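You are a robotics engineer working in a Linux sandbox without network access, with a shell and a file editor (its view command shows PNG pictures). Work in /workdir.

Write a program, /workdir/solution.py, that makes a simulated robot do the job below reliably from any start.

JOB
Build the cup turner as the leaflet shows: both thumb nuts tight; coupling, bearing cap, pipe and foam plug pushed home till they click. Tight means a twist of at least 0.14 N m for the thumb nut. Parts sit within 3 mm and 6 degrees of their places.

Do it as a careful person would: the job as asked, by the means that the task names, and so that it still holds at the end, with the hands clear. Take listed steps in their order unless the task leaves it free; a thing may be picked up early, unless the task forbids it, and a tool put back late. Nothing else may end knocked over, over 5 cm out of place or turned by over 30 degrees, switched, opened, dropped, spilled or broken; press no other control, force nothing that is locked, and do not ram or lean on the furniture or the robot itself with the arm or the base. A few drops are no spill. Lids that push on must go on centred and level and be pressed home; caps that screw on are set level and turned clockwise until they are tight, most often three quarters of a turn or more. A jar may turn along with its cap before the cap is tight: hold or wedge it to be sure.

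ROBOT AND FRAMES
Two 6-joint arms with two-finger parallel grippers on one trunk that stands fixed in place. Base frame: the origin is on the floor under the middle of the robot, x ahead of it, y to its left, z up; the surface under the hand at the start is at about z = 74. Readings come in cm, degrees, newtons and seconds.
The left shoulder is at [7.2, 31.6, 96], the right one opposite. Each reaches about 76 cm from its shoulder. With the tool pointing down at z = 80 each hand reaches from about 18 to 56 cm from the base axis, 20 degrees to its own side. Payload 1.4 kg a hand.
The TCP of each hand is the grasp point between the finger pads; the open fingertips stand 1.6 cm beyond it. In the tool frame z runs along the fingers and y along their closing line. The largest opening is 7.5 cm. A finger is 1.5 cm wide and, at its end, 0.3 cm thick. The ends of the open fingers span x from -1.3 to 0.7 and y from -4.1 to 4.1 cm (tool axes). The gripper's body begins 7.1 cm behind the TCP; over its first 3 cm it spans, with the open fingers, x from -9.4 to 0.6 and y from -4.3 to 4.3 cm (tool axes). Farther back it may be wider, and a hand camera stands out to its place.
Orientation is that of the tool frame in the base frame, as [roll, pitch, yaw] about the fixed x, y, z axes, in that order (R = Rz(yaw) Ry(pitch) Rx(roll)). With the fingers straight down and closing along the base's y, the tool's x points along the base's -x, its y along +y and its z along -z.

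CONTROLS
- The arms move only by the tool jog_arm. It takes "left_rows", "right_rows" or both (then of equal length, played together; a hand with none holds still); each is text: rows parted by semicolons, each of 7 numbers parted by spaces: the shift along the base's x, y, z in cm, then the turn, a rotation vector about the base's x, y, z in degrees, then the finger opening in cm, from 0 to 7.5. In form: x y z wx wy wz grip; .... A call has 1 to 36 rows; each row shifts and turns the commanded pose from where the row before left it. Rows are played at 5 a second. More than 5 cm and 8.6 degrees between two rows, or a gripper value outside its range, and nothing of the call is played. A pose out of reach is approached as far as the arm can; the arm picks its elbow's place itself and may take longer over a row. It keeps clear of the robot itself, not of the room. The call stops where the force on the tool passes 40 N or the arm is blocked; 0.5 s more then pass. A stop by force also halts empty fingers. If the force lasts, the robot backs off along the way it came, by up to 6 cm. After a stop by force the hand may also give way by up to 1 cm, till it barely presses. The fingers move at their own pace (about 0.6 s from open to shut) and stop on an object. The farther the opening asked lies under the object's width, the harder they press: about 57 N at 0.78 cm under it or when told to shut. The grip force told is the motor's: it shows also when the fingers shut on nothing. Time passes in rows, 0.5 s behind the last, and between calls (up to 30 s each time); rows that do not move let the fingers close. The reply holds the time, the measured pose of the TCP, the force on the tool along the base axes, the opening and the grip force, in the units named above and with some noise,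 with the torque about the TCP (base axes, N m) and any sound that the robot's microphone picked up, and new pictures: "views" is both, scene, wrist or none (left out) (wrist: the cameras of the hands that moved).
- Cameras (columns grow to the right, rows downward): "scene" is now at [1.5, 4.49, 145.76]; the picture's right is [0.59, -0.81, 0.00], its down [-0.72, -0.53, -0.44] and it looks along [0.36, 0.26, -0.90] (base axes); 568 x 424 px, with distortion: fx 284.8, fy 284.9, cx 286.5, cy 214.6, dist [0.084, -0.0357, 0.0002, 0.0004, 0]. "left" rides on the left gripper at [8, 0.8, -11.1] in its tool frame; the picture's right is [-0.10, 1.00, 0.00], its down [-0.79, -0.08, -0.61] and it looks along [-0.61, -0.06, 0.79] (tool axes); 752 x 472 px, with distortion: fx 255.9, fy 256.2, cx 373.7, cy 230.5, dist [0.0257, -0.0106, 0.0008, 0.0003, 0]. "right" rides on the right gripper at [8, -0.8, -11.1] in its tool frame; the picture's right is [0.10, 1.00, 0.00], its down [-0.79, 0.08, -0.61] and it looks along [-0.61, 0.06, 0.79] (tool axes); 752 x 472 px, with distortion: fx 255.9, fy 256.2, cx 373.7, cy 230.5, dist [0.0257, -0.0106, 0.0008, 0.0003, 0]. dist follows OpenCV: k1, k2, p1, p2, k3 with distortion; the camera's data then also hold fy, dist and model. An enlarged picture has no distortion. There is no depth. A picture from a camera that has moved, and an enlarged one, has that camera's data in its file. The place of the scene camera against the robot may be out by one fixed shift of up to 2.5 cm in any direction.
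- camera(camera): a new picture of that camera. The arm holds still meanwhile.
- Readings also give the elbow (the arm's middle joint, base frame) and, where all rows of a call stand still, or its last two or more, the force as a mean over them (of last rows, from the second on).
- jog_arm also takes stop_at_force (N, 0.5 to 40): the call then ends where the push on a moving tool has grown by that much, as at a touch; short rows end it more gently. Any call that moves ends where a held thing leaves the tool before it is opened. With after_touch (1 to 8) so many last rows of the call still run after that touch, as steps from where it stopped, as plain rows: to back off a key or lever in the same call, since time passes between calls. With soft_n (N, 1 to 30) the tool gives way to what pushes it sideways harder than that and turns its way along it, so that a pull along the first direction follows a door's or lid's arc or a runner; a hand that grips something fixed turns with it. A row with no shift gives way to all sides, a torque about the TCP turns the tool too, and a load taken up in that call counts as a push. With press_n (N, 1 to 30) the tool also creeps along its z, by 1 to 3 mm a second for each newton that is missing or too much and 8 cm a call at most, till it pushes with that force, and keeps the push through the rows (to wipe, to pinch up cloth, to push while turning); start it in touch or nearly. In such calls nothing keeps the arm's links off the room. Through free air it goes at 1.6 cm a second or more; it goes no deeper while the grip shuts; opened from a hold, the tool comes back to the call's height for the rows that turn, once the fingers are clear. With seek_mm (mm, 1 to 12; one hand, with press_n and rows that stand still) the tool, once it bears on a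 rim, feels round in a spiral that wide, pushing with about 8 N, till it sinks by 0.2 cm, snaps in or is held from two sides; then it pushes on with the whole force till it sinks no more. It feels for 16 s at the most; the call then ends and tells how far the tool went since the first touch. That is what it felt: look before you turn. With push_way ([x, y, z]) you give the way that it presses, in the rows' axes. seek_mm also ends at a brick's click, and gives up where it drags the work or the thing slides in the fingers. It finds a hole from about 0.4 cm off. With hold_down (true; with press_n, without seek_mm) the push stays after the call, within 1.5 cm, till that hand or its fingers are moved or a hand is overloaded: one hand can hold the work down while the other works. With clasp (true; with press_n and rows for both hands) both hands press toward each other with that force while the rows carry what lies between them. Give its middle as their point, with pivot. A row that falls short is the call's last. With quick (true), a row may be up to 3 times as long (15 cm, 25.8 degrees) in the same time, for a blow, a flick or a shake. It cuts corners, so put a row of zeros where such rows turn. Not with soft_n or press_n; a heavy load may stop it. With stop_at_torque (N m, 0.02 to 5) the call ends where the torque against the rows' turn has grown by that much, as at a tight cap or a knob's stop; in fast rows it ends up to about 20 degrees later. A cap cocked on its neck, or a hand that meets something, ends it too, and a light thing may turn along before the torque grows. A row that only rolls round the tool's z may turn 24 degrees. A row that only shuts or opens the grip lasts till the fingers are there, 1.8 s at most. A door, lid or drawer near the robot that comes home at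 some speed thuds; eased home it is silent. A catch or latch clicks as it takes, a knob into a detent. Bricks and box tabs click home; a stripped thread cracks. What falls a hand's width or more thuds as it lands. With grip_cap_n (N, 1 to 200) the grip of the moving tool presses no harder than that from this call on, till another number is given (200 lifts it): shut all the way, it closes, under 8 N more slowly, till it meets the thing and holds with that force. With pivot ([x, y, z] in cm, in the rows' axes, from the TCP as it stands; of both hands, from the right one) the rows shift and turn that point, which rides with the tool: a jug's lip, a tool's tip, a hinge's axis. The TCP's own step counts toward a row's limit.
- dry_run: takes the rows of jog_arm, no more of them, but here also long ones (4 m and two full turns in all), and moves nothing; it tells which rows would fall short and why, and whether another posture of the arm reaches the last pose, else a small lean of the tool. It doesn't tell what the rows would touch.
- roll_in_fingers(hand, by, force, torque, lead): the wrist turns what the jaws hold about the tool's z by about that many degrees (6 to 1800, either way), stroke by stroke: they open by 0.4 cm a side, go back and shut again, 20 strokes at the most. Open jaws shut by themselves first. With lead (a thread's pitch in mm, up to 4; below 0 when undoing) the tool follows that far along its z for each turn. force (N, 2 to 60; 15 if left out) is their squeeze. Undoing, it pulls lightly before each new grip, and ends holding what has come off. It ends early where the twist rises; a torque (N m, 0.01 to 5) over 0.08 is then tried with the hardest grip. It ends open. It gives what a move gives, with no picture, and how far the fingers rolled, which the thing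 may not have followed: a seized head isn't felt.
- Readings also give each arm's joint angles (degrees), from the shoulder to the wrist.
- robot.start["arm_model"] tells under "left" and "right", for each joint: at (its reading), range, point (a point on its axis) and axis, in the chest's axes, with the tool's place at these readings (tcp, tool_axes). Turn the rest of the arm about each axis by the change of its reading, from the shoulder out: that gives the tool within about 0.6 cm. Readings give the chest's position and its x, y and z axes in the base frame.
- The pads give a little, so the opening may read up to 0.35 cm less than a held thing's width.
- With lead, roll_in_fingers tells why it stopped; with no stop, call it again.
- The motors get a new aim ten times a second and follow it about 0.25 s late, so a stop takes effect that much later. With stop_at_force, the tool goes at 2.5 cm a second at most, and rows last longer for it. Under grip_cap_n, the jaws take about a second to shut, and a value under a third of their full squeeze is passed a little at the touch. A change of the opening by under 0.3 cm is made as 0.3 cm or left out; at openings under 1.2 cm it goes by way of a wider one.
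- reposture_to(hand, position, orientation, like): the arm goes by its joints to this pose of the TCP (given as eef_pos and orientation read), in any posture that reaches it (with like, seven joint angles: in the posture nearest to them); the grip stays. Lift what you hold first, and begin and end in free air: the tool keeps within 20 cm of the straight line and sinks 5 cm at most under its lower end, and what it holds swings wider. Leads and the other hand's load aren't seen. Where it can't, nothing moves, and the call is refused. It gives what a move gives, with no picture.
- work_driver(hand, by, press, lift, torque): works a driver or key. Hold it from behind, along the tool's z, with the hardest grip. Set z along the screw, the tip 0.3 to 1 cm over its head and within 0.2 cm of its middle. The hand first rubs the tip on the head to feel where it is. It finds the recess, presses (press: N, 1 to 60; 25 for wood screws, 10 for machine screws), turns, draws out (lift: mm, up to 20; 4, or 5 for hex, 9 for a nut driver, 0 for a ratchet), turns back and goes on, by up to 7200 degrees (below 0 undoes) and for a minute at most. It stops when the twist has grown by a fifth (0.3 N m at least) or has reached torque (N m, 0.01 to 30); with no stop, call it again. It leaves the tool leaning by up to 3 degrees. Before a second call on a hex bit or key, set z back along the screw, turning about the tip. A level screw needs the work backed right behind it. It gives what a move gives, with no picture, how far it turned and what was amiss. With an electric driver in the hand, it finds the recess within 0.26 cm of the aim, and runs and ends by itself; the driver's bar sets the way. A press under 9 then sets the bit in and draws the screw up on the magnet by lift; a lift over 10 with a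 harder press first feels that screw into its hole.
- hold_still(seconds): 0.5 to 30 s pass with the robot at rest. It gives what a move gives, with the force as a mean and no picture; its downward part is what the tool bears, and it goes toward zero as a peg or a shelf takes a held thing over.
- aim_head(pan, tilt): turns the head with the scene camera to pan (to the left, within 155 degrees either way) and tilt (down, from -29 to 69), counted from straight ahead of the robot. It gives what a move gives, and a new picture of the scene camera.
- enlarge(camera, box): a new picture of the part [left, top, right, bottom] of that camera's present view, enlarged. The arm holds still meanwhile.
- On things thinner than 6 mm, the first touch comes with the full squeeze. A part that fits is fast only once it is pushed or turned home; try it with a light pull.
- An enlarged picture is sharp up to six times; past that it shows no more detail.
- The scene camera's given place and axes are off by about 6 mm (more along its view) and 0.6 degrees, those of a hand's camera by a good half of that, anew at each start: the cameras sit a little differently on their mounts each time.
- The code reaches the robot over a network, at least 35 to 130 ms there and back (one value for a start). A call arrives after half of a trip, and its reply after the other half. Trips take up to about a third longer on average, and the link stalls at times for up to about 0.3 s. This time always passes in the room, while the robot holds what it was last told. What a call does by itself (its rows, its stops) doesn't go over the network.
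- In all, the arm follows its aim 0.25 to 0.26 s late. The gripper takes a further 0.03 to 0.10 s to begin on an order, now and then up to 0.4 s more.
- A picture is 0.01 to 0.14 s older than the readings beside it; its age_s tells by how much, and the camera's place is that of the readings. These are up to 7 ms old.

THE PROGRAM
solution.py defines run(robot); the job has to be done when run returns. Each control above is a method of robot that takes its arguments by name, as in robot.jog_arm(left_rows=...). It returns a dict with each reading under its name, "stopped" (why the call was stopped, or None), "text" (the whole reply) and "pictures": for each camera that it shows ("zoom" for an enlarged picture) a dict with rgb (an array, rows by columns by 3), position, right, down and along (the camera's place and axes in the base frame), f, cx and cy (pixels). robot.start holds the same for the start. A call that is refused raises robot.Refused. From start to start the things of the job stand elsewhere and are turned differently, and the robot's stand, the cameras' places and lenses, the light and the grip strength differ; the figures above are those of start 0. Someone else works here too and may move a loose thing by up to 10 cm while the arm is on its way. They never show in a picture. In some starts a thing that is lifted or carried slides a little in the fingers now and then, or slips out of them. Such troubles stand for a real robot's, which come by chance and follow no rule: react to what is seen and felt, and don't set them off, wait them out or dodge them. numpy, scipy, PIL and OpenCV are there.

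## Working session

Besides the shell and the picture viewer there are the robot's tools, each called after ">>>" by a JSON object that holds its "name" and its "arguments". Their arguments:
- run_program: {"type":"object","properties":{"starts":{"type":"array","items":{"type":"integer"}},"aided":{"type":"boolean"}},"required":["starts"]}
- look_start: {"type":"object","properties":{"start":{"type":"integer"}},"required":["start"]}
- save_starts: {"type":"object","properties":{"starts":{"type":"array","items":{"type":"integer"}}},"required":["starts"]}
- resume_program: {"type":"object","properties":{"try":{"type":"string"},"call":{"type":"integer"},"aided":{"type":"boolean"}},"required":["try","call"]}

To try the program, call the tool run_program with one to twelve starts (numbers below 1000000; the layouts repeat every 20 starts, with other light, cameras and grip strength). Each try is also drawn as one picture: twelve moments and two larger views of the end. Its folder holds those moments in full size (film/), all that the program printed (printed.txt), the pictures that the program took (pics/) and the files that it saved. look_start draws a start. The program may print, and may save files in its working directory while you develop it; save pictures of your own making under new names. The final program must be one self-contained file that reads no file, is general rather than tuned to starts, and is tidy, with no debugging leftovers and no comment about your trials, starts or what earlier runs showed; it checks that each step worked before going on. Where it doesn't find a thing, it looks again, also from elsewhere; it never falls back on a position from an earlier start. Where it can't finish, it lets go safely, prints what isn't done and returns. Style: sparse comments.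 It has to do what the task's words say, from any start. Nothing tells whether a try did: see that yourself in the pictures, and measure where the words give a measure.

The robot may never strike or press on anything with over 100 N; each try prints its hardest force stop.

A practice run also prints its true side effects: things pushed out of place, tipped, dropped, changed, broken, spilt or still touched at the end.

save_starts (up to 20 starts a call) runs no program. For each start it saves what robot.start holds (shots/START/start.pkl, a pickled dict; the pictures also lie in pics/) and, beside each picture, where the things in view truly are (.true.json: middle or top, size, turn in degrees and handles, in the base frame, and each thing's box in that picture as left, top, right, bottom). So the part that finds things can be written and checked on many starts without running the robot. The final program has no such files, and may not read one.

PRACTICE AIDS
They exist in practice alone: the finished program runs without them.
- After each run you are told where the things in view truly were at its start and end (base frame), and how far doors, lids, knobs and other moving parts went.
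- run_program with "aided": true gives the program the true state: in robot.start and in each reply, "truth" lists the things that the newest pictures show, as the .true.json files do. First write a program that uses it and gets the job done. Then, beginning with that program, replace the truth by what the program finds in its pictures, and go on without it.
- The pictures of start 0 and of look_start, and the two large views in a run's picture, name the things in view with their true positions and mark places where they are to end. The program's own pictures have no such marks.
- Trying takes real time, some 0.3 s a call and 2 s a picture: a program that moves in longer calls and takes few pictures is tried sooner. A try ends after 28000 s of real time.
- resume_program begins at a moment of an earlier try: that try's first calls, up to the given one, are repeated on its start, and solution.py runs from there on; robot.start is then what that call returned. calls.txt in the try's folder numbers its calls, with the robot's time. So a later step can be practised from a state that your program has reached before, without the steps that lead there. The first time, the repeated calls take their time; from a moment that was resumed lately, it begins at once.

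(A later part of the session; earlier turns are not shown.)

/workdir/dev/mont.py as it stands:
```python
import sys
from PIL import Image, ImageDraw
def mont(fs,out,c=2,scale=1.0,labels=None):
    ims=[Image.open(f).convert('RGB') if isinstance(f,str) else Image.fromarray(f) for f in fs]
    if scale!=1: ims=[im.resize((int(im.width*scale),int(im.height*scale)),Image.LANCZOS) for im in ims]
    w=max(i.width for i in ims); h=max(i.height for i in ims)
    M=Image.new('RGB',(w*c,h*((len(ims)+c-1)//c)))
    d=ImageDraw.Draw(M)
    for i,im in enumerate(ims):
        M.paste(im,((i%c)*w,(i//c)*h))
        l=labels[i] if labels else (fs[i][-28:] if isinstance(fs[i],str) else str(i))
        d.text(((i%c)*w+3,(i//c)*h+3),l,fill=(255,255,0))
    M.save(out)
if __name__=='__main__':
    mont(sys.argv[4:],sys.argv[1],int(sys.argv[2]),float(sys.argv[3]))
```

View /tmp/m1.jpg

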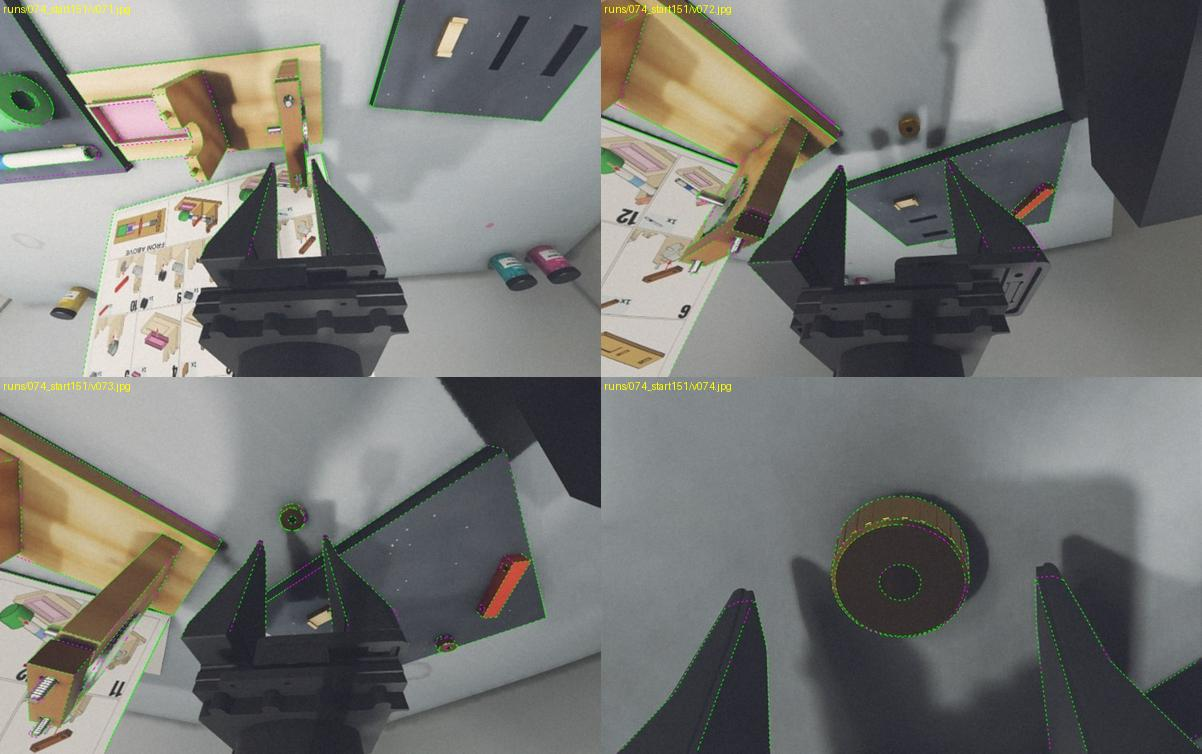

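>>> {"name": "run_program", "arguments": {"starts": [144,145,146,148,149,152,153,159,160,161,171,174]}}

```text
start 144: the program ran to its end; ended at 1498 s after 650 calls; force stops 0; side effects: none; picture: runs/075_start144/film.png
truly, at the start (base frame, cm): turner base middle [33.9, 25.3, 75.0], turned -173.0 degrees; motor upright middle [36.6, 69.9, 81.0], turned -90.0 degrees; pipe upright middle [36.6, 62.9, 80.0], turned -90.0 degrees; drip tray middle [21.5, -2.7, 76.7], turned -83.0 degrees; geared motor middle [36.7, 54.8, 79.0], turned 96.0 degrees; clamp bar middle [24.6, 65.0, 76.4], turned 119.0 degrees; bearing bush middle [32.5, -9.9, 77.6], turned -175.0 degrees; thumb nut middle [36.3, 59.6, 76.4], turned 82.0 degrees; thumb nut middle [23.4, 45.8, 74.6], turned -157.0 degrees; shaft coupling middle [31.6, -2.9, 77.1], turned 98.0 degrees; bearing cap middle [29.0, 53.8, 76.4], turned -19.0 degrees; banded pipe middle [39.4, -0.4, 76.8], turned -175.0 degrees; green foam plug middle [30.6, 5.2, 78.6], turned -83.0 degrees; pipe parts board middle [30.0, -1.6, 75.0], turned -83.0 degrees; motor parts board middle [30.7, 61.9, 75.4], turned -90.0 degrees; purple t-shirt middle [35.1, -39.0, 76.8], its own corners (two of the hem, then the upper outer ends) [[33.3, -45.3, 74.2], [42.0, -42.4, 74.2], [44.7, -39.4, 74.1], [26.9, -43.4, 74.1]], the middle of its top edge [37.2, -29.0, 74.2], 20% lying open
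truly, at the end (base frame, cm): turner base middle [34.2, 29.0, 75.0], turned -90.0 degrees; motor upright middle [34.2, 40.5, 81.3], turned -90.0 degrees; pipe upright middle [34.2, 29.4, 80.4], turned -90.0 degrees; drip tray middle [34.3, 20.6, 76.6], turned -90.0 degrees; geared motor middle [34.2, 39.8, 83.6], turned -91.0 degrees; clamp bar middle [34.3, 40.7, 86.6], turned 90.0 degrees; bearing bush middle [34.2, 29.4, 83.6], turned 178.0 degrees; thumb nut middle [37.9, 40.6, 87.8], turned -117.0 degrees; thumb nut middle [30.5, 40.6, 87.8], turned 69.0 degrees; shaft coupling middle [34.2, 37.2, 83.6], turned 78.0 degrees; bearing cap middle [34.2, 29.4, 85.8], turned 90.0 degrees; banded pipe middle [34.2, 27.2, 83.5], turned 1.0 degrees; green foam plug middle [34.2, 18.4, 83.4], turned 2.0 degrees; motor parts board middle [30.6, 61.9, 75.4], turned -90.0 degrees; purple t-shirt middle [35.1, -39.0, 76.8], its own corners (two of the hem, then the upper outer ends) [[33.3, -45.3, 74.2], [42.0, -42.4, 74.2], [44.7, -39.4, 74.1], [26.9, -43.4, 74.1]], the middle of its top edge [37.2, -29.0, 74.2], 20% lying open

start 145: the program ran to its end; ended at 1451 s after 612 calls; force stops 0; side effects: none; picture: runs/075_start145/film.png
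truly, at the start (base frame, cm): turner base middle [32.5, 20.0, 75.0], turned -90.0 degrees; motor upright middle [39.1, 60.1, 81.0], turned -87.0 degrees; pipe upright middle [39.5, 53.1, 80.0], turned -87.0 degrees; drip tray middle [21.3, 0.6, 76.7], turned 70.0 degrees; geared motor middle [39.9, 45.0, 79.0], turned 96.0 degrees; clamp bar middle [26.1, 59.9, 76.4], turned -87.0 degrees; bearing bush middle [31.7, -18.2, 77.6], turned -102.0 degrees; thumb nut middle [21.1, 50.0, 76.4], turned 18.0 degrees; thumb nut middle [31.8, 37.0, 74.6], turned -29.0 degrees; shaft coupling middle [31.9, -11.2, 77.1], turned 88.0 degrees; bearing cap middle [28.9, 48.2, 76.4], turned 13.0 degrees; banded pipe middle [40.0, -9.9, 76.8], turned -102.0 degrees; green foam plug middle [32.2, -3.0, 78.6], turned -92.0 degrees; pipe parts board middle [30.5, -9.6, 75.0], turned -92.0 degrees; motor parts board middle [33.5, 51.8, 75.4], turned -87.0 degrees; purple t-shirt middle [35.1, -49.0, 76.8], its own corners (two of the hem, then the upper outer ends) [[33.3, -55.3, 74.2], [42.0, -52.4, 74.2], [44.7, -49.4, 74.1], [26.9, -53.4, 74.1]], the middle of its top edge [37.2, -39.0, 74.2], 20% lying open
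truly, at the end (base frame, cm): turner base middle [32.4, 20.0, 75.0], turned -90.0 degrees; motor upright middle [32.4, 31.6, 81.3], turned -90.0 degrees; pipe upright middle [32.5, 20.5, 80.4], turned -90.0 degrees; drip tray middle [32.5, 11.5, 76.6], turned 90.0 degrees; geared motor middle [32.4, 30.8, 83.6], turned -94.0 degrees; clamp bar middle [32.3, 31.6, 86.6], turned -91.0 degrees; bearing bush middle [32.5, 20.4, 83.6], turned 2.0 degrees; thumb nut middle [28.7, 31.6, 87.8], turned -115.0 degrees; thumb nut middle [36.1, 31.6, 87.8], turned 27.0 degrees; shaft coupling middle [32.4, 28.2, 83.6], turned 31.0 degrees; bearing cap middle [32.5, 20.4, 85.8], turned 90.0 degrees; banded pipe middle [32.5, 18.2, 83.5], turned 29.0 degrees; green foam plug middle [32.5, 9.4, 83.4], turned 179.0 degrees; purple t-shirt middle [35.1, -49.0, 76.8], its own corners (two of the hem, then the upper outer ends) [[33.3, -55.3, 74.2], [42.0, -52.4, 74.2], [44.7, -49.4, 74.1], [26.9, -53.4, 74.1]], the middle of its top edge [37.2, -39.0, 74.2], 20% lying open; motor parts board middle [33.4, 52.1, 75.4], turned -88.0 degrees

start 146: the program ran to its end; ended at 1740 s after 766 calls; force stops 0; side effects: none; picture: runs/075_start146/film.png
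truly, at the start (base frame, cm): turner base middle [35.9, 25.1, 75.0], turned -96.0 degrees; motor upright middle [49.5, 64.0, 81.0], turned -104.0 degrees; pipe upright middle [47.8, 57.2, 80.0], turned -104.0 degrees; drip tray middle [35.0, 2.0, 76.7], turned 82.0 degrees; geared motor middle [45.9, 49.3, 79.0], turned 84.0 degrees; clamp bar middle [38.9, 68.6, 76.4], turned -157.0 degrees; bearing bush middle [44.1, -14.1, 77.6], turned -112.0 degrees; thumb nut middle [57.3, 63.6, 76.4], turned 56.0 degrees; thumb nut middle [27.6, 45.7, 74.6], turned -14.0 degrees; shaft coupling middle [43.8, -7.1, 77.1], turned 93.0 degrees; bearing cap middle [25.1, 60.5, 74.7], turned 145.0 degrees; banded pipe middle [51.8, -5.3, 76.8], turned -112.0 degrees; green foam plug middle [43.5, 1.1, 78.6], turned -88.0 degrees; pipe parts board middle [42.3, -5.7, 75.0], turned -88.0 degrees; motor parts board middle [41.8, 57.6, 75.4], turned -104.0 degrees; purple t-shirt middle [45.1, -44.0, 76.8], its own corners (two of the hem, then the upper outer ends) [[43.3, -50.3, 74.2], [52.0, -47.4, 74.2], [54.7, -44.4, 74.1], [36.9, -48.4, 74.1]], the middle of its top edge [47.2, -34.0, 74.2], 20% lying open
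truly, at the end (base frame, cm): turner base middle [35.9, 25.2, 75.0], turned -96.0 degrees; motor upright middle [37.1, 36.6, 81.3], turned -96.0 degrees; pipe upright middle [36.0, 25.7, 80.3], turned -96.0 degrees; drip tray middle [35.1, 16.8, 76.6], turned 84.0 degrees; geared motor middle [37.0, 35.9, 83.6], turned -146.0 degrees; clamp bar middle [37.0, 36.7, 86.6], turned 84.0 degrees; bearing bush middle [36.0, 25.7, 83.6], turned 174.0 degrees; thumb nut middle [33.4, 37.0, 87.8], turned -63.0 degrees; thumb nut middle [40.7, 36.3, 87.8], turned -178.0 degrees; shaft coupling middle [36.7, 33.3, 83.6], turned 5.0 degrees; bearing cap middle [36.0, 25.7, 85.8], turned -96.0 degrees; banded pipe middle [35.7, 23.3, 83.5], turned -5.0 degrees; green foam plug middle [34.9, 14.6, 83.5], turned 120.0 degrees

start 148: the program ran to its end; ended at 2094 s after 798 calls; force stops 0; side effects: none; picture: runs/075_start148/film.png
truly, at the start (base frame, cm): turner base middle [36.4, 18.2, 75.0], turned -172.0 degrees; motor upright middle [45.6, 50.1, 81.0], turned -100.0 degrees; pipe upright middle [44.4, 43.2, 80.0], turned -100.0 degrees; drip tray middle [30.1, -17.2, 76.7], turned -120.0 degrees; geared motor middle [43.0, 35.2, 79.0], turned 85.0 degrees; clamp bar middle [25.9, 55.0, 76.4], turned -114.0 degrees; bearing bush middle [38.2, -23.4, 77.6], turned 127.0 degrees; thumb nut middle [56.3, 43.4, 74.6], turned 150.0 degrees; thumb nut middle [24.1, 32.0, 74.6], turned 56.0 degrees; shaft coupling middle [39.1, -16.5, 77.1], turned 83.0 degrees; bearing cap middle [29.9, 42.7, 76.4], turned -81.0 degrees; banded pipe middle [47.2, -16.0, 76.8], turned 127.0 degrees; green foam plug middle [40.2, -8.4, 78.6], turned -98.0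 degrees; pipe parts board middle [37.8, -14.8, 75.0], turned -97.0 degrees; motor parts board middle [38.3, 43.2, 75.4], turned -100.0 degrees; purple t-shirt middle [40.1, -54.0, 76.8], its own corners (two of the hem, then the upper outer ends) [[38.3, -60.3, 74.2], [47.0, -57.4, 74.2], [49.7, -54.4, 74.1], [31.9, -58.4, 74.1]], the middle of its top edge [42.2, -44.0, 74.2], 20% lying open
truly, at the end (base frame, cm): turner base middle [38.2, 14.0, 75.0], turned -93.0 degrees; motor upright middle [38.8, 25.5, 81.3], turned -94.0 degrees; pipe upright middle [45.7, -0.9, 77.1], turned -148.0 degrees; drip tray middle [37.7, 5.5, 76.6], turned -94.0 degrees; geared motor middle [38.8, 24.7, 83.6], turned 24.0 degrees; clamp bar middle [38.8, 25.5, 86.6], turned 85.0 degrees; bearing bush middle [47.9, -3.3, 76.9], turned 50.0 degrees; thumb nut middle [35.1, 25.7, 87.8], turned 64.0 degrees; thumb nut middle [42.5, 25.2, 87.8], turned -81.0 degrees; shaft coupling middle [38.6, 22.1, 83.6], turned -2.0 degrees; bearing cap middle [55.7, -8.5, 74.6], turned 135.0 degrees; banded pipe middle [47.3, -16.1, 76.8], turned 173.0 degrees; green foam plug middle [40.0, -8.8, 78.7], turned 172.0 degrees; motor parts board middle [38.3, 43.4, 75.4], turned -100.0 degrees; purple t-shirt middle [40.1, -54.0, 76.8], its own corners (two of the hem, then the upper outer ends) [[38.3, -60.3, 74.2], [47.0, -57.4, 74.2], [49.7, -54.4, 74.1], [31.9, -58.4, 74.1]], the middle of its top edge [42.2, -44.0, 74.2], 20% lying open
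Stopped, as the left arm fell short. Not done: bearing cap, pipe, foam plug

start 149: the program ran to its end; ended at 1764 s after 701 calls; force stops 0; side effects: none; picture: runs/075_start149/film.png
truly, at the start (base frame, cm): turner base middle [39.4, 25.4, 75.0], turned -79.0 degrees; motor upright middle [36.2, 64.4, 81.0], turned -88.0 degrees; pipe upright middle [36.4, 57.4, 80.0], turned -88.0 degrees; drip tray middle [25.9, -4.9, 76.7], turned -92.0 degrees; geared motor middle [36.8, 49.3, 79.0], turned 97.0 degrees; clamp bar middle [19.3, 64.8, 76.4], turned -170.0 degrees; bearing bush middle [35.7, -13.6, 77.6], turned 176.0 degrees; thumb nut middle [25.3, 65.3, 76.4], turned 6.0 degrees; thumb nut middle [34.3, 43.5, 75.1], turned 2.0 degrees; shaft coupling middle [35.9, -6.6, 77.1], turned 89.0 degrees; bearing cap middle [46.4, 57.7, 74.6], turned -143.0 degrees; banded pipe middle [43.9, -5.3, 76.8], turned 176.0 degrees; green foam plug middle [36.1, 1.6, 78.6], turned -92.0 degrees; purple t-shirt middle [35.1, -44.0, 76.8], its own corners (two of the hem, then the upper outer ends) [[33.3, -50.3, 74.2], [42.0, -47.4, 74.2], [44.7, -44.4, 74.1], [26.9, -48.4, 74.1]], the middle of its top edge [37.2, -34.0, 74.2], 20% lying open; motor parts board middle [30.5, 56.2, 75.4], turned -88.0 degrees; cup turner leaflet middle [63.3, 31.4, 87.3], turned -79.0 degrees
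truly, at the end (base frame, cm): turner base middle [28.1, 23.6, 75.0], turned -91.0 degrees; motor upright middle [28.2, 35.2, 81.4], turned -90.0 degrees; pipe upright middle [28.1, 24.1, 80.4], turned -91.0 degrees; drip tray middle [28.0, 15.1, 76.6], turned -90.0 degrees; geared motor middle [28.2, 34.4, 83.6], turned -89.0 degrees; clamp bar middle [28.2, 35.3, 86.6], turned 90.0 degrees; bearing bush middle [28.2, 24.0, 83.6], turned 178.0 degrees; thumb nut middle [24.5, 35.3, 87.8], turned 156.0 degrees; thumb nut middle [31.9, 35.2, 87.8], turned -119.0 degrees; shaft coupling middle [28.2, 31.8, 83.6], turned 26.0 degrees; bearing cap middle [28.1, 24.1, 85.8], turned 89.0 degrees; banded pipe middle [28.2, 21.8, 83.5], turned 154.0 degrees; green foam plug middle [28.2, 13.0, 83.4], turned 178.0 degrees; motor parts board middle [30.5, 56.2, 75.4], turned -88.0 degrees; purple t-shirt middle [35.1, -44.0, 76.8], its own corners (two of the hem, then the upper outer ends) [[33.3, -50.3, 74.2], [42.0, -47.4, 74.2], [44.7, -44.4, 74.1], [26.9, -48.4, 74.1]], the middle of its top edge [37.2, -34.0, 74.2], 20% lying open

start 152: the program ran to its end; ended at 2156 s after 870 calls; force stops 0; side effects: none; picture: runs/075_start152/film.png
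truly, at the start (base frame, cm): turner base middle [39.3, 20.3, 75.0], turned -86.0 degrees; motor upright middle [43.3, 59.1, 81.0], turned -91.0 degrees; pipe upright middle [43.2, 52.1, 80.0], turned -91.0 degrees; drip tray middle [27.9, -8.2, 76.7], turned 92.0 degrees; geared motor middle [43.1, 43.9, 79.0], turned 95.0 degrees; clamp bar middle [34.8, 58.3, 76.4], turned 178.0 degrees; bearing bush middle [40.6, -19.6, 77.6], turned -97.0 degrees; thumb nut middle [35.6, 49.0, 76.4], turned -164.0 degrees; thumb nut middle [26.4, 35.7, 74.6], turned -133.0 degrees; shaft coupling middle [40.9, -12.6, 77.1], turned 87.0 degrees; bearing cap middle [21.2, 52.6, 74.6], turned 0.0 degrees; banded pipe middle [49.0, -11.6, 76.8], turned -97.0 degrees; green foam plug middle [41.4, -4.4, 78.6], turned -93.0 degrees; pipe parts board middle [39.5, -11.1, 75.0], turned -93.0 degrees; motor parts board middle [37.2, 51.1, 75.4], turned -91.0 degrees; purple t-shirt middle [40.1, -49.0, 76.8], its own corners (two of the hem, then the upper outer ends) [[38.3, -55.3, 74.2], [47.0, -52.4, 74.2], [49.7, -49.4, 74.1], [31.9, -53.4, 74.1]], the middle of its top edge [42.2, -39.0, 74.2], 20% lying open
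truly, at the end (base frame, cm): turner base middle [39.4, 20.5, 75.0], turned -86.0 degrees; motor upright middle [38.6, 32.0, 81.3], turned -86.0 degrees; pipe upright middle [39.3, 21.1, 80.4], turned -86.0 degrees; drip tray middle [40.0, 12.0, 76.6], turned 94.0 degrees; geared motor middle [38.7, 31.2, 83.6], turned 135.0 degrees; clamp bar middle [38.6, 32.0, 86.6], turned 93.0 degrees; bearing bush middle [39.3, 21.1, 83.6], turned -175.0 degrees; thumb nut middle [42.3, 32.2, 87.8], turned 53.0 degrees; thumb nut middle [34.9, 31.7, 87.8], turned 113.0 degrees; shaft coupling middle [38.8, 28.6, 83.6], turned 8.0 degrees; bearing cap middle [39.3, 21.2, 85.8], turned -86.0 degrees; banded pipe middle [39.5, 18.6, 83.5], turned 4.0 degrees; green foam plug middle [40.0, 9.8, 83.5], turned -177.0 degrees; motor parts board middle [37.2, 51.1, 75.4], turned -91.0 degrees; purple t-shirt middle [40.1, -49.0, 76.8], its own corners (two of the hem, then the upper outer ends) [[38.3, -55.3, 74.2], [47.0, -52.4, 74.2], [49.7, -49.4, 74.1], [31.9, -53.4, 74.1]], the middle of its top edge [42.2, -39.0, 74.2], 20% lying open

start 153: the program ran to its end; ended at 1961 s after 791 calls; force stops 0; side effects: none; picture: runs/075_start153/film.png
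truly, at the start (base frame, cm): turner base middle [46.4, 19.3, 75.0], turned -63.0 degrees; motor upright middle [51.9, 59.8, 81.0], turned -95.0 degrees; pipe upright middle [51.3, 52.9, 80.0], turned -95.0 degrees; drip tray middle [32.3, 1.3, 76.5], turned -112.0 degrees; geared motor middle [50.6, 44.8, 79.0], turned 89.0 degrees; clamp bar middle [38.9, 50.7, 76.4], turned -102.0 degrees; bearing bush middle [44.0, -20.1, 77.6], turned -104.0 degrees; thumb nut middle [33.9, 57.3, 76.4], turned 6.0 degrees; thumb nut middle [36.8, 34.6, 74.6], turned -63.0 degrees; shaft coupling middle [44.0, -13.1, 77.1], turned 90.0 degrees; bearing cap middle [58.7, 55.6, 76.4], turned 17.0 degrees; banded pipe middle [52.0, -11.6, 76.8], turned -104.0 degrees; green foam plug middle [44.0, -4.9, 78.6], turned -90.0 degrees; motor parts board middle [45.2, 52.4, 75.4], turned -95.0 degrees; purple t-shirt middle [50.1, -49.0, 76.8], its own corners (two of the hem, then the upper outer ends) [[48.3, -55.3, 74.2], [57.0, -52.4, 74.2], [59.7, -49.4, 74.1], [41.9, -53.4, 74.1]], the middle of its top edge [52.2, -39.0, 74.2], 20% lying open
truly, at the end (base frame, cm): turner base middle [45.2, 15.7, 75.0], turned -90.0 degrees; motor upright middle [45.3, 27.2, 81.3], turned -90.0 degrees; pipe upright middle [45.2, 16.2, 80.3], turned -90.0 degrees; drip tray middle [45.2, 7.2, 76.6], turned -90.0 degrees; geared motor middle [45.3, 26.4, 83.6], turned 91.0 degrees; clamp bar middle [45.4, 27.1, 86.6], turned -92.0 degrees; bearing bush middle [45.2, 16.3, 83.6], turned -1.0 degrees; thumb nut middle [49.0, 27.1, 87.8], turned -51.0 degrees; thumb nut middle [41.6, 27.1, 87.8], turned 148.0 degrees; shaft coupling middle [45.3, 23.8, 83.6], turned 0.0 degrees; bearing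 cap middle [45.2, 16.2, 85.8], turned 90.0 degrees; banded pipe middle [45.2, 13.8, 83.5], turned 1.0 degrees; green foam plug middle [45.1, 5.0, 83.4], turned 176.0 degrees

start 159: the program ran to its end; ended at 1779 s after 757 calls; force stops 0; side effects: none; picture: runs/075_start159/film.png
truly, at the start (base frame, cm): turner base middle [35.5, 24.2, 75.0], turned 158.0 degrees; motor upright middle [45.0, 59.3, 81.0], turned -91.0 degrees; pipe upright middle [44.8, 52.3, 80.0], turned -91.0 degrees; drip tray middle [26.2, 5.0, 76.7], turned 164.0 degrees; geared motor middle [44.6, 44.2, 79.0], turned 91.0 degrees; clamp bar middle [28.4, 60.2, 76.4], turned 6.0 degrees; bearing bush middle [34.0, -16.3, 77.6], turned -108.0 degrees; thumb nut middle [33.6, 47.8, 76.4], turned -83.0 degrees; thumb nut middle [26.0, 40.3, 76.4], turned -6.0 degrees; shaft coupling middle [34.8, -9.3, 77.1], turned 84.0 degrees; bearing cap middle [31.1, 52.1, 76.4], turned 77.0 degrees; banded pipe middle [42.9, -8.7, 76.8], turned -108.0 degrees; green foam plug middle [35.7, -1.1, 78.6], turned -96.0 degrees; pipe parts board middle [33.5, -7.6, 75.0], turned -96.0 degrees; motor parts board middle [38.8, 51.5, 75.4], turned -91.0 degrees; cup turner leaflet middle [68.8, 11.8, 87.3], turned -103.0 degrees
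truly, at the end (base frame, cm): turner base middle [41.3, 22.3, 75.0], turned -90.0 degrees; motor upright middle [41.4, 33.8, 81.3], turned -90.0 degrees; pipe upright middle [41.3, 22.8, 80.3], turned -90.0 degrees; drip tray middle [41.2, 13.8, 76.6], turned 90.0 degrees; geared motor middle [41.4, 33.0, 83.6], turned -88.0 degrees; clamp bar middle [41.3, 33.9, 86.6], turned -91.0 degrees; bearing bush middle [41.3, 22.7, 83.6], turned 180.0 degrees; thumb nut middle [37.7, 33.9, 87.8], turned 87.0 degrees; thumb nut middle [45.1, 33.9, 87.8], turned -3.0 degrees; shaft coupling middle [41.3, 30.4, 83.6], turned 18.0 degrees; bearing cap middle [41.3, 22.8, 85.8], turned -90.0 degrees; banded pipe middle [41.3, 20.4, 83.5], turned 0.0 degrees; green foam plug middle [41.2, 11.6, 83.4], turned 168.0 degrees; motor parts board middle [38.8, 51.4, 75.4], turned -92.0 degrees; purple t-shirt middle [40.1, -49.0, 76.8], its own corners (two of the hem, then the upper outer ends) [[38.3, -55.3, 74.2], [47.0, -52.4, 74.2], [49.7, -49.4, 74.1], [31.9, -53.4, 74.1]], the middle of its top edge [42.2, -39.0, 74.2], 20% lying open

start 160: the program ran to its end; ended at 1589 s after 644 calls; force stops 0; side effects: none; picture: runs/075_start160/film.png
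truly, at the start (base frame, cm): turner base middle [32.5, 30.0, 75.0], turned -90.0 degrees; motor upright middle [37.2, 70.3, 81.0], turned -89.0 degrees; pipe upright middle [37.4, 63.3, 80.0], turned -89.0 degrees; drip tray middle [19.7, 11.2, 76.7], turned 67.0 degrees; geared motor middle [37.6, 55.2, 79.0], turned 97.0 degrees; clamp bar middle [45.1, 72.1, 76.4], turned -4.0 degrees; bearing bush middle [31.6, -8.9, 77.6], turned -95.0 degrees; thumb nut middle [31.1, 59.6, 76.4], turned 131.0 degrees; thumb nut middle [29.8, 47.2, 74.6], turned 6.0 degrees; shaft coupling middle [31.8, -1.8, 77.1], turned 89.0 degrees; bearing cap middle [19.9, 66.8, 76.4], turned 180.0 degrees; banded pipe middle [39.8, -0.5, 76.8], turned -95.0 degrees; green foam plug middle [31.9, 6.4, 78.6], turned -91.0 degrees; pipe parts board middle [30.3, -0.3, 75.0], turned -91.0 degrees; motor parts board middle [31.4, 62.2, 75.4], turned -89.0 degrees; purple t-shirt middle [35.1, -39.0, 76.8], its own corners (two of the hem, then the upper outer ends) [[33.3, -45.3, 74.2], [42.0, -42.4, 74.2], [44.7, -39.4, 74.1], [26.9, -43.4, 74.1]], the middle of its top edge [37.2, -29.0, 74.2], 20% lying open
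truly, at the end (base frame, cm): turner base middle [32.6, 30.4, 75.0], turned -91.0 degrees; motor upright middle [32.7, 41.9, 81.3], turned -91.0 degrees; pipe upright middle [32.6, 30.9, 80.3], turned -91.0 degrees; drip tray middle [32.5, 21.8, 76.6], turned -91.0 degrees; geared motor middle [32.7, 41.1, 83.6], turned 93.0 degrees; clamp bar middle [32.6, 41.9, 86.6], turned -91.0 degrees; bearing bush middle [32.5, 30.9, 83.6], turned 179.0 degrees; thumb nut middle [29.0, 41.9, 87.8], turned -45.0 degrees; thumb nut middle [36.4, 41.8, 87.8], turned -107.0 degrees; shaft coupling middle [32.7, 38.5, 83.6], turned 175.0 degrees; bearing cap middle [32.6, 30.9, 85.8], turned -91.0 degrees; banded pipe middle [32.5, 28.5, 83.5], turned -1.0 degrees; green foam plug middle [32.3, 19.7, 83.4], turned 0.0 degrees; purple t-shirt middle [35.1, -39.0, 76.8], its own corners (two of the hem, then the upper outer ends) [[33.3, -45.3, 74.2], [42.0, -42.4, 74.2], [44.7, -39.4, 74.1], [26.9, -43.4, 74.1]], the middle of its top edge [37.2, -29.0, 74.2], 20% lying open; motor parts board middle [31.4, 62.3, 75.4], turned -89.0 degrees

start 161: the program ran to its end; ended at 2222 s after 881 calls; force stops 0; side effects: none; picture: runs/075_start161/film.png
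truly, at the start (base frame, cm): turner base middle [35.1, 9.2, 75.0], turned 97.0 degrees; motor upright middle [36.1, 50.1, 81.0], turned -95.0 degrees; pipe upright middle [35.5, 43.1, 80.0], turned -95.0 degrees; drip tray middle [24.1, -20.1, 76.7], turned 77.0 degrees; geared motor middle [34.8, 35.0, 79.0], turned 88.0 degrees; clamp bar middle [24.3, 54.6, 76.4], turned -114.0 degrees; bearing bush middle [35.0, -30.5, 77.6], turned -128.0 degrees; thumb nut middle [19.4, 37.3, 76.4], turned -43.0 degrees; thumb nut middle [34.9, 27.5, 74.6], turned 82.0 degrees; shaft coupling middle [34.3, -23.5, 77.1], turned 96.0 degrees; bearing cap middle [20.8, 45.5, 76.4], turned 82.0 degrees; banded pipe middle [42.2, -21.2, 76.8], turned -128.0 degrees; green foam plug middle [33.6, -15.3, 78.6], turned -85.0 degrees; pipe parts board middle [32.7, -22.1, 75.0], turned -85.0 degrees; motor parts board middle [29.4, 42.6, 75.4], turned -95.0 degrees; purple t-shirt middle [35.1, -59.0, 76.8], its own corners (two of the hem, then the upper outer ends) [[33.3, -65.3, 74.2], [42.0, -62.4, 74.2], [44.7, -59.4, 74.1], [26.9, -63.4, 74.1]], the middle of its top edge [37.2, -49.0, 74.2], 20% lying open
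truly, at the end (base frame, cm): turner base middle [41.1, 8.5, 75.0], turned -91.0 degrees; motor upright middle [41.2, 20.1, 81.3], turned -91.0 degrees; pipe upright middle [41.1, 9.0, 80.3], turned -91.0 degrees; drip tray middle [41.0, 0.1, 76.6], turned 89.0 degrees; geared motor middle [41.2, 19.3, 83.6], turned -113.0 degrees; clamp bar middle [41.2, 20.2, 86.6], turned -91.0 degrees; bearing bush middle [41.0, 9.0, 83.6], turned 0.0 degrees; thumb nut middle [37.5, 20.1, 87.8], turned -41.0 degrees; thumb nut middle [44.9, 20.0, 87.8], turned -47.0 degrees; shaft coupling middle [41.1, 16.7, 83.6], turned 1.0 degrees; bearing cap middle [41.1, 9.0, 85.8], turned -91.0 degrees; banded pipe middle [41.0, 6.7, 83.5], turned 24.0 degrees; green foam plug middle [40.9, -2.1, 83.4], turned 1.0 degrees; motor parts board middle [29.4, 42.6, 75.4], turned -95.0 degrees; purple t-shirt middle [35.1, -59.0, 76.8], its own corners (two of the hem, then the upper outer ends) [[33.3, -65.3, 74.2], [42.0, -62.4, 74.2], [44.7, -59.4, 74.1], [26.9, -63.4, 74.1]], the middle of its top edge [37.2, -49.0, 74.2], 20% lying open

start 171: the program ran to its end; ended at 1856 s after 752 calls; force stops 0; side effects: none; picture: runs/075_start171/film.png
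truly, at the start (base frame, cm): turner base middle [29.3, 9.8, 75.0], turned -11.0 degrees; motor upright middle [40.0, 55.4, 81.0], turned -103.0 degrees; pipe upright middle [38.4, 48.6, 80.0], turned -103.0 degrees; drip tray middle [24.5, -14.7, 76.7], turned 58.0 degrees; geared motor middle [36.6, 40.7, 79.0], turned 82.0 degrees; clamp bar middle [28.0, 46.0, 76.4], turned -20.0 degrees; bearing bush middle [35.0, -24.6, 77.6], turned -159.0 degrees; thumb nut middle [31.3, 58.1, 76.4], turned 86.0 degrees; thumb nut middle [29.0, 31.8, 74.6], turned 121.0 degrees; shaft coupling middle [35.3, -17.5, 77.1], turned 88.0 degrees; bearing cap middle [22.4, 53.1, 76.4], turned 58.0 degrees; banded pipe middle [43.3, -16.4, 76.8], turned -159.0 degrees; green foam plug middle [35.6, -9.4, 78.6], turned -92.0 degrees; motor parts board middle [32.3, 49.0, 75.4], turned -103.0 degrees; pipe parts board middle [33.8, -16.0, 75.0], turned -92.0 degrees; purple t-shirt middle [35.1, -54.0, 76.8], its own corners (two of the hem, then the upper outer ends) [[33.3, -60.3, 74.2], [42.0, -57.4, 74.2], [44.7, -54.4, 74.1], [26.9, -58.4, 74.1]], the middle of its top edge [37.2, -44.0, 74.2], 20% lying open
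truly, at the end (base frame, cm): turner base middle [38.9, 14.0, 75.0], turned -92.0 degrees; motor upright middle [39.4, 25.5, 81.3], turned -92.0 degrees; pipe upright middle [38.9, 14.4, 80.4], turned -93.0 degrees; drip tray middle [38.6, 5.5, 76.6], turned 88.0 degrees; geared motor middle [39.4, 24.7, 83.6], turned -139.0 degrees; clamp bar middle [39.5, 25.6, 86.6], turned -92.0 degrees; bearing bush middle [38.9, 14.4, 83.6], turned -2.0 degrees; thumb nut middle [35.7, 25.6, 87.8], turned 77.0 degrees; thumb nut middle [43.1, 25.3, 87.8], turned 58.0 degrees; shaft coupling middle [39.3, 22.1, 83.6], turned -2.0 degrees; bearing cap middle [38.9, 14.4, 85.8], turned -93.0 degrees; banded pipe middle [38.8, 12.1, 83.5], turned 26.0 degrees; green foam plug middle [38.3, 3.3, 83.4], turned 175.0 degrees; motor parts board middle [32.3, 49.0, 75.4], turned -103.0 degrees; purple t-shirt middle [35.1, -54.0, 76.8], its own corners (two of the hem, then the upper outer ends) [[33.3, -60.3, 74.2], [42.0, -57.4, 74.2], [44.7, -54.4, 74.1], [26.9, -58.4, 74.1]], the middle of its top edge [37.2, -44.0, 74.2], 20% lying open

start 174: the program ran to its end; ended at 1595 s after 650 calls; force stops 1, the hardest at 40 N; side effects: none; picture: runs/075_start174/film.png
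truly, at the start (base frame, cm): turner base middle [36.7, 29.5, 75.0], turned 96.0 degrees; motor upright middle [44.2, 69.1, 81.0], turned -85.0 degrees; pipe upright middle [44.8, 62.1, 80.0], turned -85.0 degrees; drip tray middle [30.6, -3.3, 76.7], turned 80.0 degrees; geared motor middle [45.5, 54.0, 79.0], turned 98.0 degrees; clamp bar middle [25.4, 71.3, 76.4], turned 121.0 degrees; bearing bush middle [39.8, -9.3, 77.6], turned 138.0 degrees; thumb nut middle [35.0, 58.7, 76.4], turned -47.0 degrees; thumb nut middle [32.9, 48.1, 76.4], turned -136.0 degrees; shaft coupling middle [39.9, -2.3, 77.1], turned 90.0 degrees; bearing cap middle [29.2, 59.2, 76.4], turned -90.0 degrees; banded pipe middle [47.9, -0.9, 76.8], turned 138.0 degrees; green foam plug middle [40.0, 5.9, 78.6], turned -91.0 degrees; pipe parts board middle [38.4, -0.8, 75.0], turned -91.0 degrees; motor parts board middle [38.9, 60.6, 75.4], turned -85.0 degrees; purple t-shirt middle [45.1, -39.0, 76.8], its own corners (two of the hem, then the upper outer ends) [[43.3, -45.3, 74.2], [52.0, -42.4, 74.2], [54.7, -39.4, 74.1], [36.9, -43.4, 74.1]], the middle of its top edge [47.2, -29.0, 74.2], 20% lying open
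truly, at the end (base frame, cm): turner base middle [35.5, 29.0, 75.0], turned -90.0 degrees; motor upright middle [35.5, 40.4, 81.3], turned -90.0 degrees; pipe upright middle [35.5, 29.5, 80.3], turned -90.0 degrees; drip tray middle [35.4, 20.5, 76.6], turned 90.0 degrees; geared motor middle [35.5, 39.7, 83.6], turned 91.0 degrees; clamp bar middle [35.4, 40.5, 86.6], turned 90.0 degrees; bearing bush middle [35.5, 29.5, 83.6], turned 179.0 degrees; thumb nut middle [39.2, 40.4, 87.8], turned -101.0 degrees; thumb nut middle [31.8, 40.4, 87.8], turned 110.0 degrees; shaft coupling middle [35.5, 37.1, 83.6], turned 40.0 degrees; bearing cap middle [35.5, 29.5, 85.8], turned 90.0 degrees; banded pipe middle [35.5, 27.1, 83.5], turned 1.0 degrees; green foam plug middle [35.5, 18.3, 83.4], turned 163.0 degrees; motor parts board middle [38.9, 60.5, 75.4], turned -85.0 degrees
```

```bash
cd /workdir; ls runs/075_start148 runs/075_start148/film; grep -n -v -E "jog_arm$|camera$|enlarge$" runs/075_start148/calls.txt | cut -c1-200; for r in runs/075_*; do echo $r $(grep -c hold_still $r/calls.txt) $(grep -c "left the tool" $r/calls.txt); done
```

```text
runs/075_start148:
calls.txt
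film
film.png
pics
printed.txt
solution.py

runs/075_start148/film:
00_0s.png
01_29s.png
02_110s.png
03_181s.png
04_288s.png
05_454s.png
06_697s.png
07_861s.png
08_1095s.png
09_1356s.png
10_1779s.png
11_2094s.png
6:6 16.1 s aim_head
18:18 21.1 s aim_head
377:377 896.0 s hold_still
694:694 1749.2 s hold_still
718:718 1823.5 s hold_still
742:742 1913.7 s hold_still
764:764 1977.5 s hold_still
786:786 2056.8 s hold_still
791:791 2075.7 s hold_still
runs/075_start144 1 0
runs/075_start145 0 0
runs/075_start146 1 0
runs/075_start148 7 0
runs/075_start149 0 0
runs/075_start152 1 0
runs/075_start153 1 0
runs/075_start159 1 0
runs/075_start160 0 0
runs/075_start161 2 0
runs/075_start171 1 0
runs/075_start174 0 0
```

View /workdir/runs/075_start148/film.png

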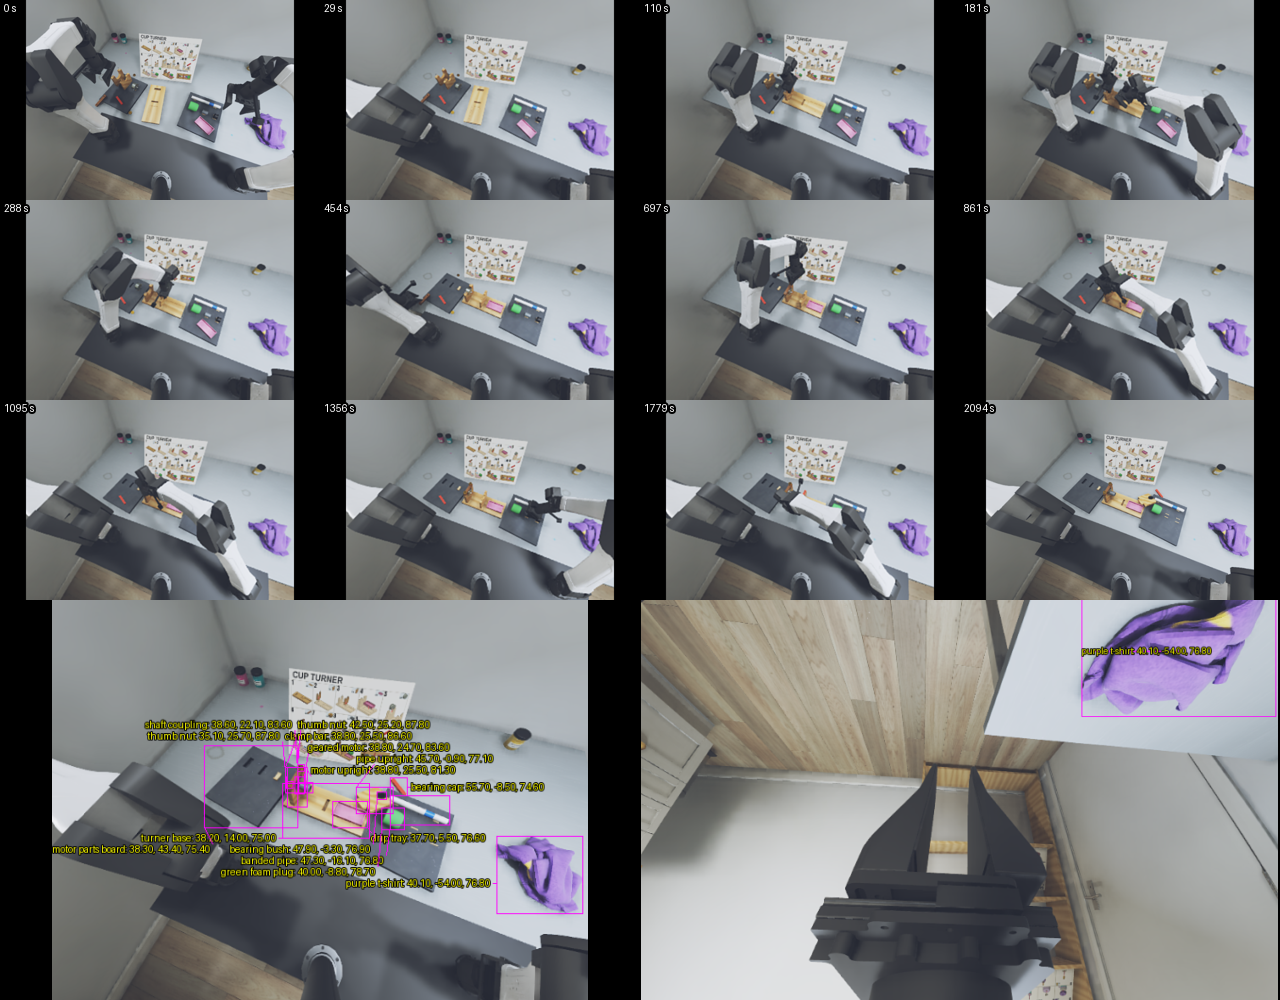

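```bash
cd /workdir; sed -n '640,798p' runs/075_start148/calls.txt | awk '{printf "%s:%s:%s ", $1,$2,substr($4,1,3)}'; echo; ls runs/075_start148/pics | grep png | sort -n | tail -62 | tr '\n' ' '; python dev/mont.py /tmp/m1.jpg 6 0.36 $(ls runs/075_start148/pics/*.png | sort -t/ -k4 -n | tail -54 | head -30)
```

```text
640:1616.3:jog 641:1618.9:jog 642:1620.0:jog 643:1621.0:jog 644:1622.8:jog 645:1631.3:jog 646:1639.3:jog 647:1640.7:jog 648:1640.8:cam 649:1644.7:jog 650:1644.9:cam 651:1654.8:jog 652:1654.9:cam 653:1655.5:enl 654:1662.0:jog 655:1664.6:jog 656:1667.2:jog 657:1669.9:jog 658:1673.3:jog 659:1675.3:jog 660:1678.0:jog 661:1680.6:jog 662:1683.3:jog 663:1685.9:jog 664:1689.2:jog 665:1690.6:jog 666:1691.6:jog 667:1693.5:jog 668:1693.6:cam 669:1702.3:jog 670:1704.9:jog 671:1710.7:jog 672:1710.8:cam 673:1713.9:jog 674:1715.5:jog 675:1717.1:jog 676:1718.7:jog 677:1720.3:jog 678:1722.0:jog 679:1723.6:jog 680:1725.3:jog 681:1726.9:jog 682:1728.5:jog 683:1730.2:jog 684:1731.8:jog 685:1733.5:jog 686:1735.1:jog 687:1737.1:jog 688:1738.9:jog 689:1740.8:jog 690:1742.2:jog 691:1746.2:jog 692:1746.3:cam 693:1747.1:enl 694:1749.2:hol 695:1749.3:enl 696:1758.2:jog 697:1766.4:jog 698:1769.0:jog 699:1769.1:cam 700:1771.2:jog 701:1771.3:enl 702:1773.3:jog 703:1775.9:jog 704:1778.7:jog 705:1781.3:jog 706:1782.3:jog 707:1784.0:jog 708:1784.1:cam 709:1787.7:jog 710:1798.0:jog 711:1798.2:cam 712:1809.5:jog 713:1809.6:cam 714:1814.5:jog 715:1814.7:enl 716:1819.3:jog 717:1821.9:jog 718:1823.5:hol 719:1825.4:jog 720:1825.5:enl 721:1836.9:jog 722:1839.5:jog 723:1839.7:cam 724:1850.3:jog 725:1850.4:cam 726:1852.2:enl 727:1871.7:jog 728:1875.0:jog 729:1875.1:cam 730:1887.5:jog 731:1888.9:jog 732:1889.0:cam 733:1892.3:jog 734:1892.4:enl 735:1897.8:jog 736:1900.4:jog 737:1903.0:jog 738:1905.7:jog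 739:1906.7:jog 740:1906.8:enl 741:1912.1:jog 742:1913.7:hol 743:1915.5:jog 744:1915.6:enl 745:1925.5:jog 746:1926.7:jog 747:1930.0:jog 748:1930.2:cam 749:1938.0:jog 750:1941.2:jog 751:1941.3:cam 752:1952.3:jog 753:1953.3:jog 754:1953.5:cam 755:1956.4:jog 756:1956.5:enl 757:1961.6:jog 758:1964.2:jog 759:1966.8:jog 760:1969.5:jog 761:1970.7:jog 762:1970.9:enl 763:1975.8:jog 764:1977.5:hol 765:1979.3:jog 766:1979.4:enl 767:1991.6:jog 768:1992.6:jog 769:1994.7:jog 770:1994.8:cam 771:1999.4:enl 772:2013.0:jog 773:2014.8:jog 774:2015.0:cam 775:2025.2:jog 776:2025.3:cam 777:2030.7:jog 778:2030.8:enl 779:2037.2:jog 780:2040.0:jog 781:2042.7:jog 782:2045.3:jog 783:2046.8:jog 784:2046.9:enl 785:2055.1:jog 786:2056.8:hol 787:2058.6:jog 788:2058.7:enl 789:2071.8:jog 790:2074.1:jog 791:2075.7:hol 792:2075.8:enl 793:2079.9:jog 794:2081.4:jog 795:2082.4:jog 796:2084.3:jog 797:2086.2:jog 798:2093.7:jog 
590_right.png 592_zoom.png 602_right.png 604_right.png 610_left.png 623_zoom.png 627_right.png 632_left.png 634_zoom.png 647_right.png 649_zoom.png 657_right.png 660_zoom.png 670_right.png 674_left.png 675_zoom.png 677_left.png 678_zoom.png 680_left.png 682_zoom.png 689_left.png 692_right.png 694_zoom.png 699_zoom.png 708_right.png 710_right.png 712_left.png 713_zoom.png 729_right.png 733_left.png 753_left.png 754_zoom.png 756_zoom.png 760_right.png 762_zoom.png 770_right.png 773_right.png 775_left.png 777_zoom.png 782_zoom.png 785_right.png 787_left.png 788_zoom.png 792_right.png 795_left.png 797_zoom.png 803_zoom.png 807_zoom.png 811_right.png 814_right.png 817_left.png 819_zoom.png 825_zoom.png 830_zoom.png 834_right.png 835_zoom.png 838_right.png 840_left.png 842_zoom.png 848_zoom.png 852_zoom.png 856_zoom.png 
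```

View /tmp/m1.jpg

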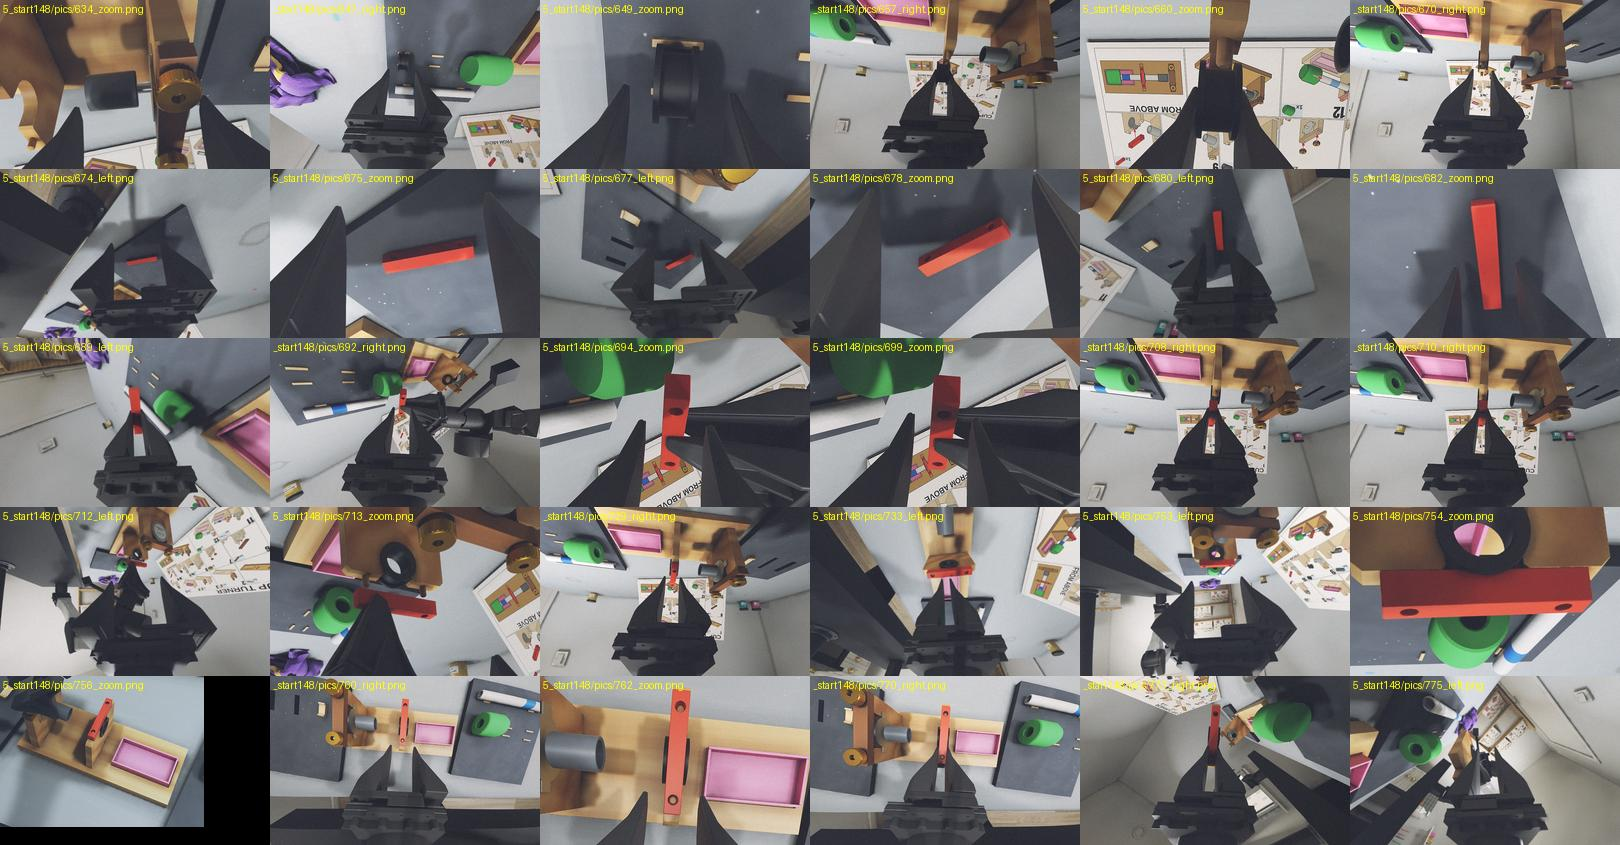

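```bash
cd /workdir; P=runs/075_start148/pics; python dev/mont.py /tmp/m1.jpg 3 0.7 $P/754_zoom.png $P/762_zoom.png $P/770_right.png $P/773_right.png $P/775_left.png $P/777_zoom.png $P/785_right.png $P/788_zoom.png $P/797_zoom.png; grep -n "def make_\|beam(" src/c_parts.py | grep beam; sed -n 82,100p src/c_parts.py
```

```text
82:def beam(width, length, height, holes, twins, colour):
197:        'bush': make_bush(), 'drip tray': make_tray(), 'bearing cap': beam(1.2, 8, 1.4, 3.0, EITHER_SIDE, 'red'),
198:        'clamp bar': beam(1.8, 10, 1.2, 3.7, HALF_TURN, 'brown'), 'first nut': nut, 'second nut': nut,
def beam(width, length, height, holes, twins, colour):
    size = [(-v / 2, v / 2) for v in (width, length, height)]
    rings = [(np.array([0, y, s * height / 2]), s * Z, 0.355) for y in (-holes, holes) for s in (1, -1)]
    holds = grips((0, 0, 0), X, width, (1.1, 1.4)) + grips((0, 0, 0), Z, height, (1.1, 1.4), 1)
    for axis, size_across in ((X, width), (Z, height)):
        holds += grips((0, 0.27 * length, 0), axis, size_across, (1.1, 1.4), 2.5)
    rests = [rest(Z, height / 2), rest(X, width / 2)]
    return Shape(Mesh(box(*size), rings=rings), [block(*size)], rests, holds, twins, colour)


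def make_base():
    hollows = [((-12.45, -10.55), (-2.55, 2.55), 1.7), ((-1.15, 0.15), (-2.55, 2.55), 1.7),
               ((2.89, 14.09), (-2.92, 2.92), 0.4)]
    blocks = [block((-15, 15), (s * 2.9, s * 6), (0, 2.1)) for s in (-1, 1)]
    for x0, x1, top in ((-15, -12.45, 2.1), (-12.45, -10.55, 0.4), (-10.55, 2.89, 2.1), (2.89, 15, 1.7)):
        blocks.append(block((x0, x1), (-3, 3), (0, top)))
    return Shape(Mesh(plate((-15, 15), (-6, 6), (0.3, 2.1), hollows)), blocks, [SAME], colour='wood', top=2.1)
```

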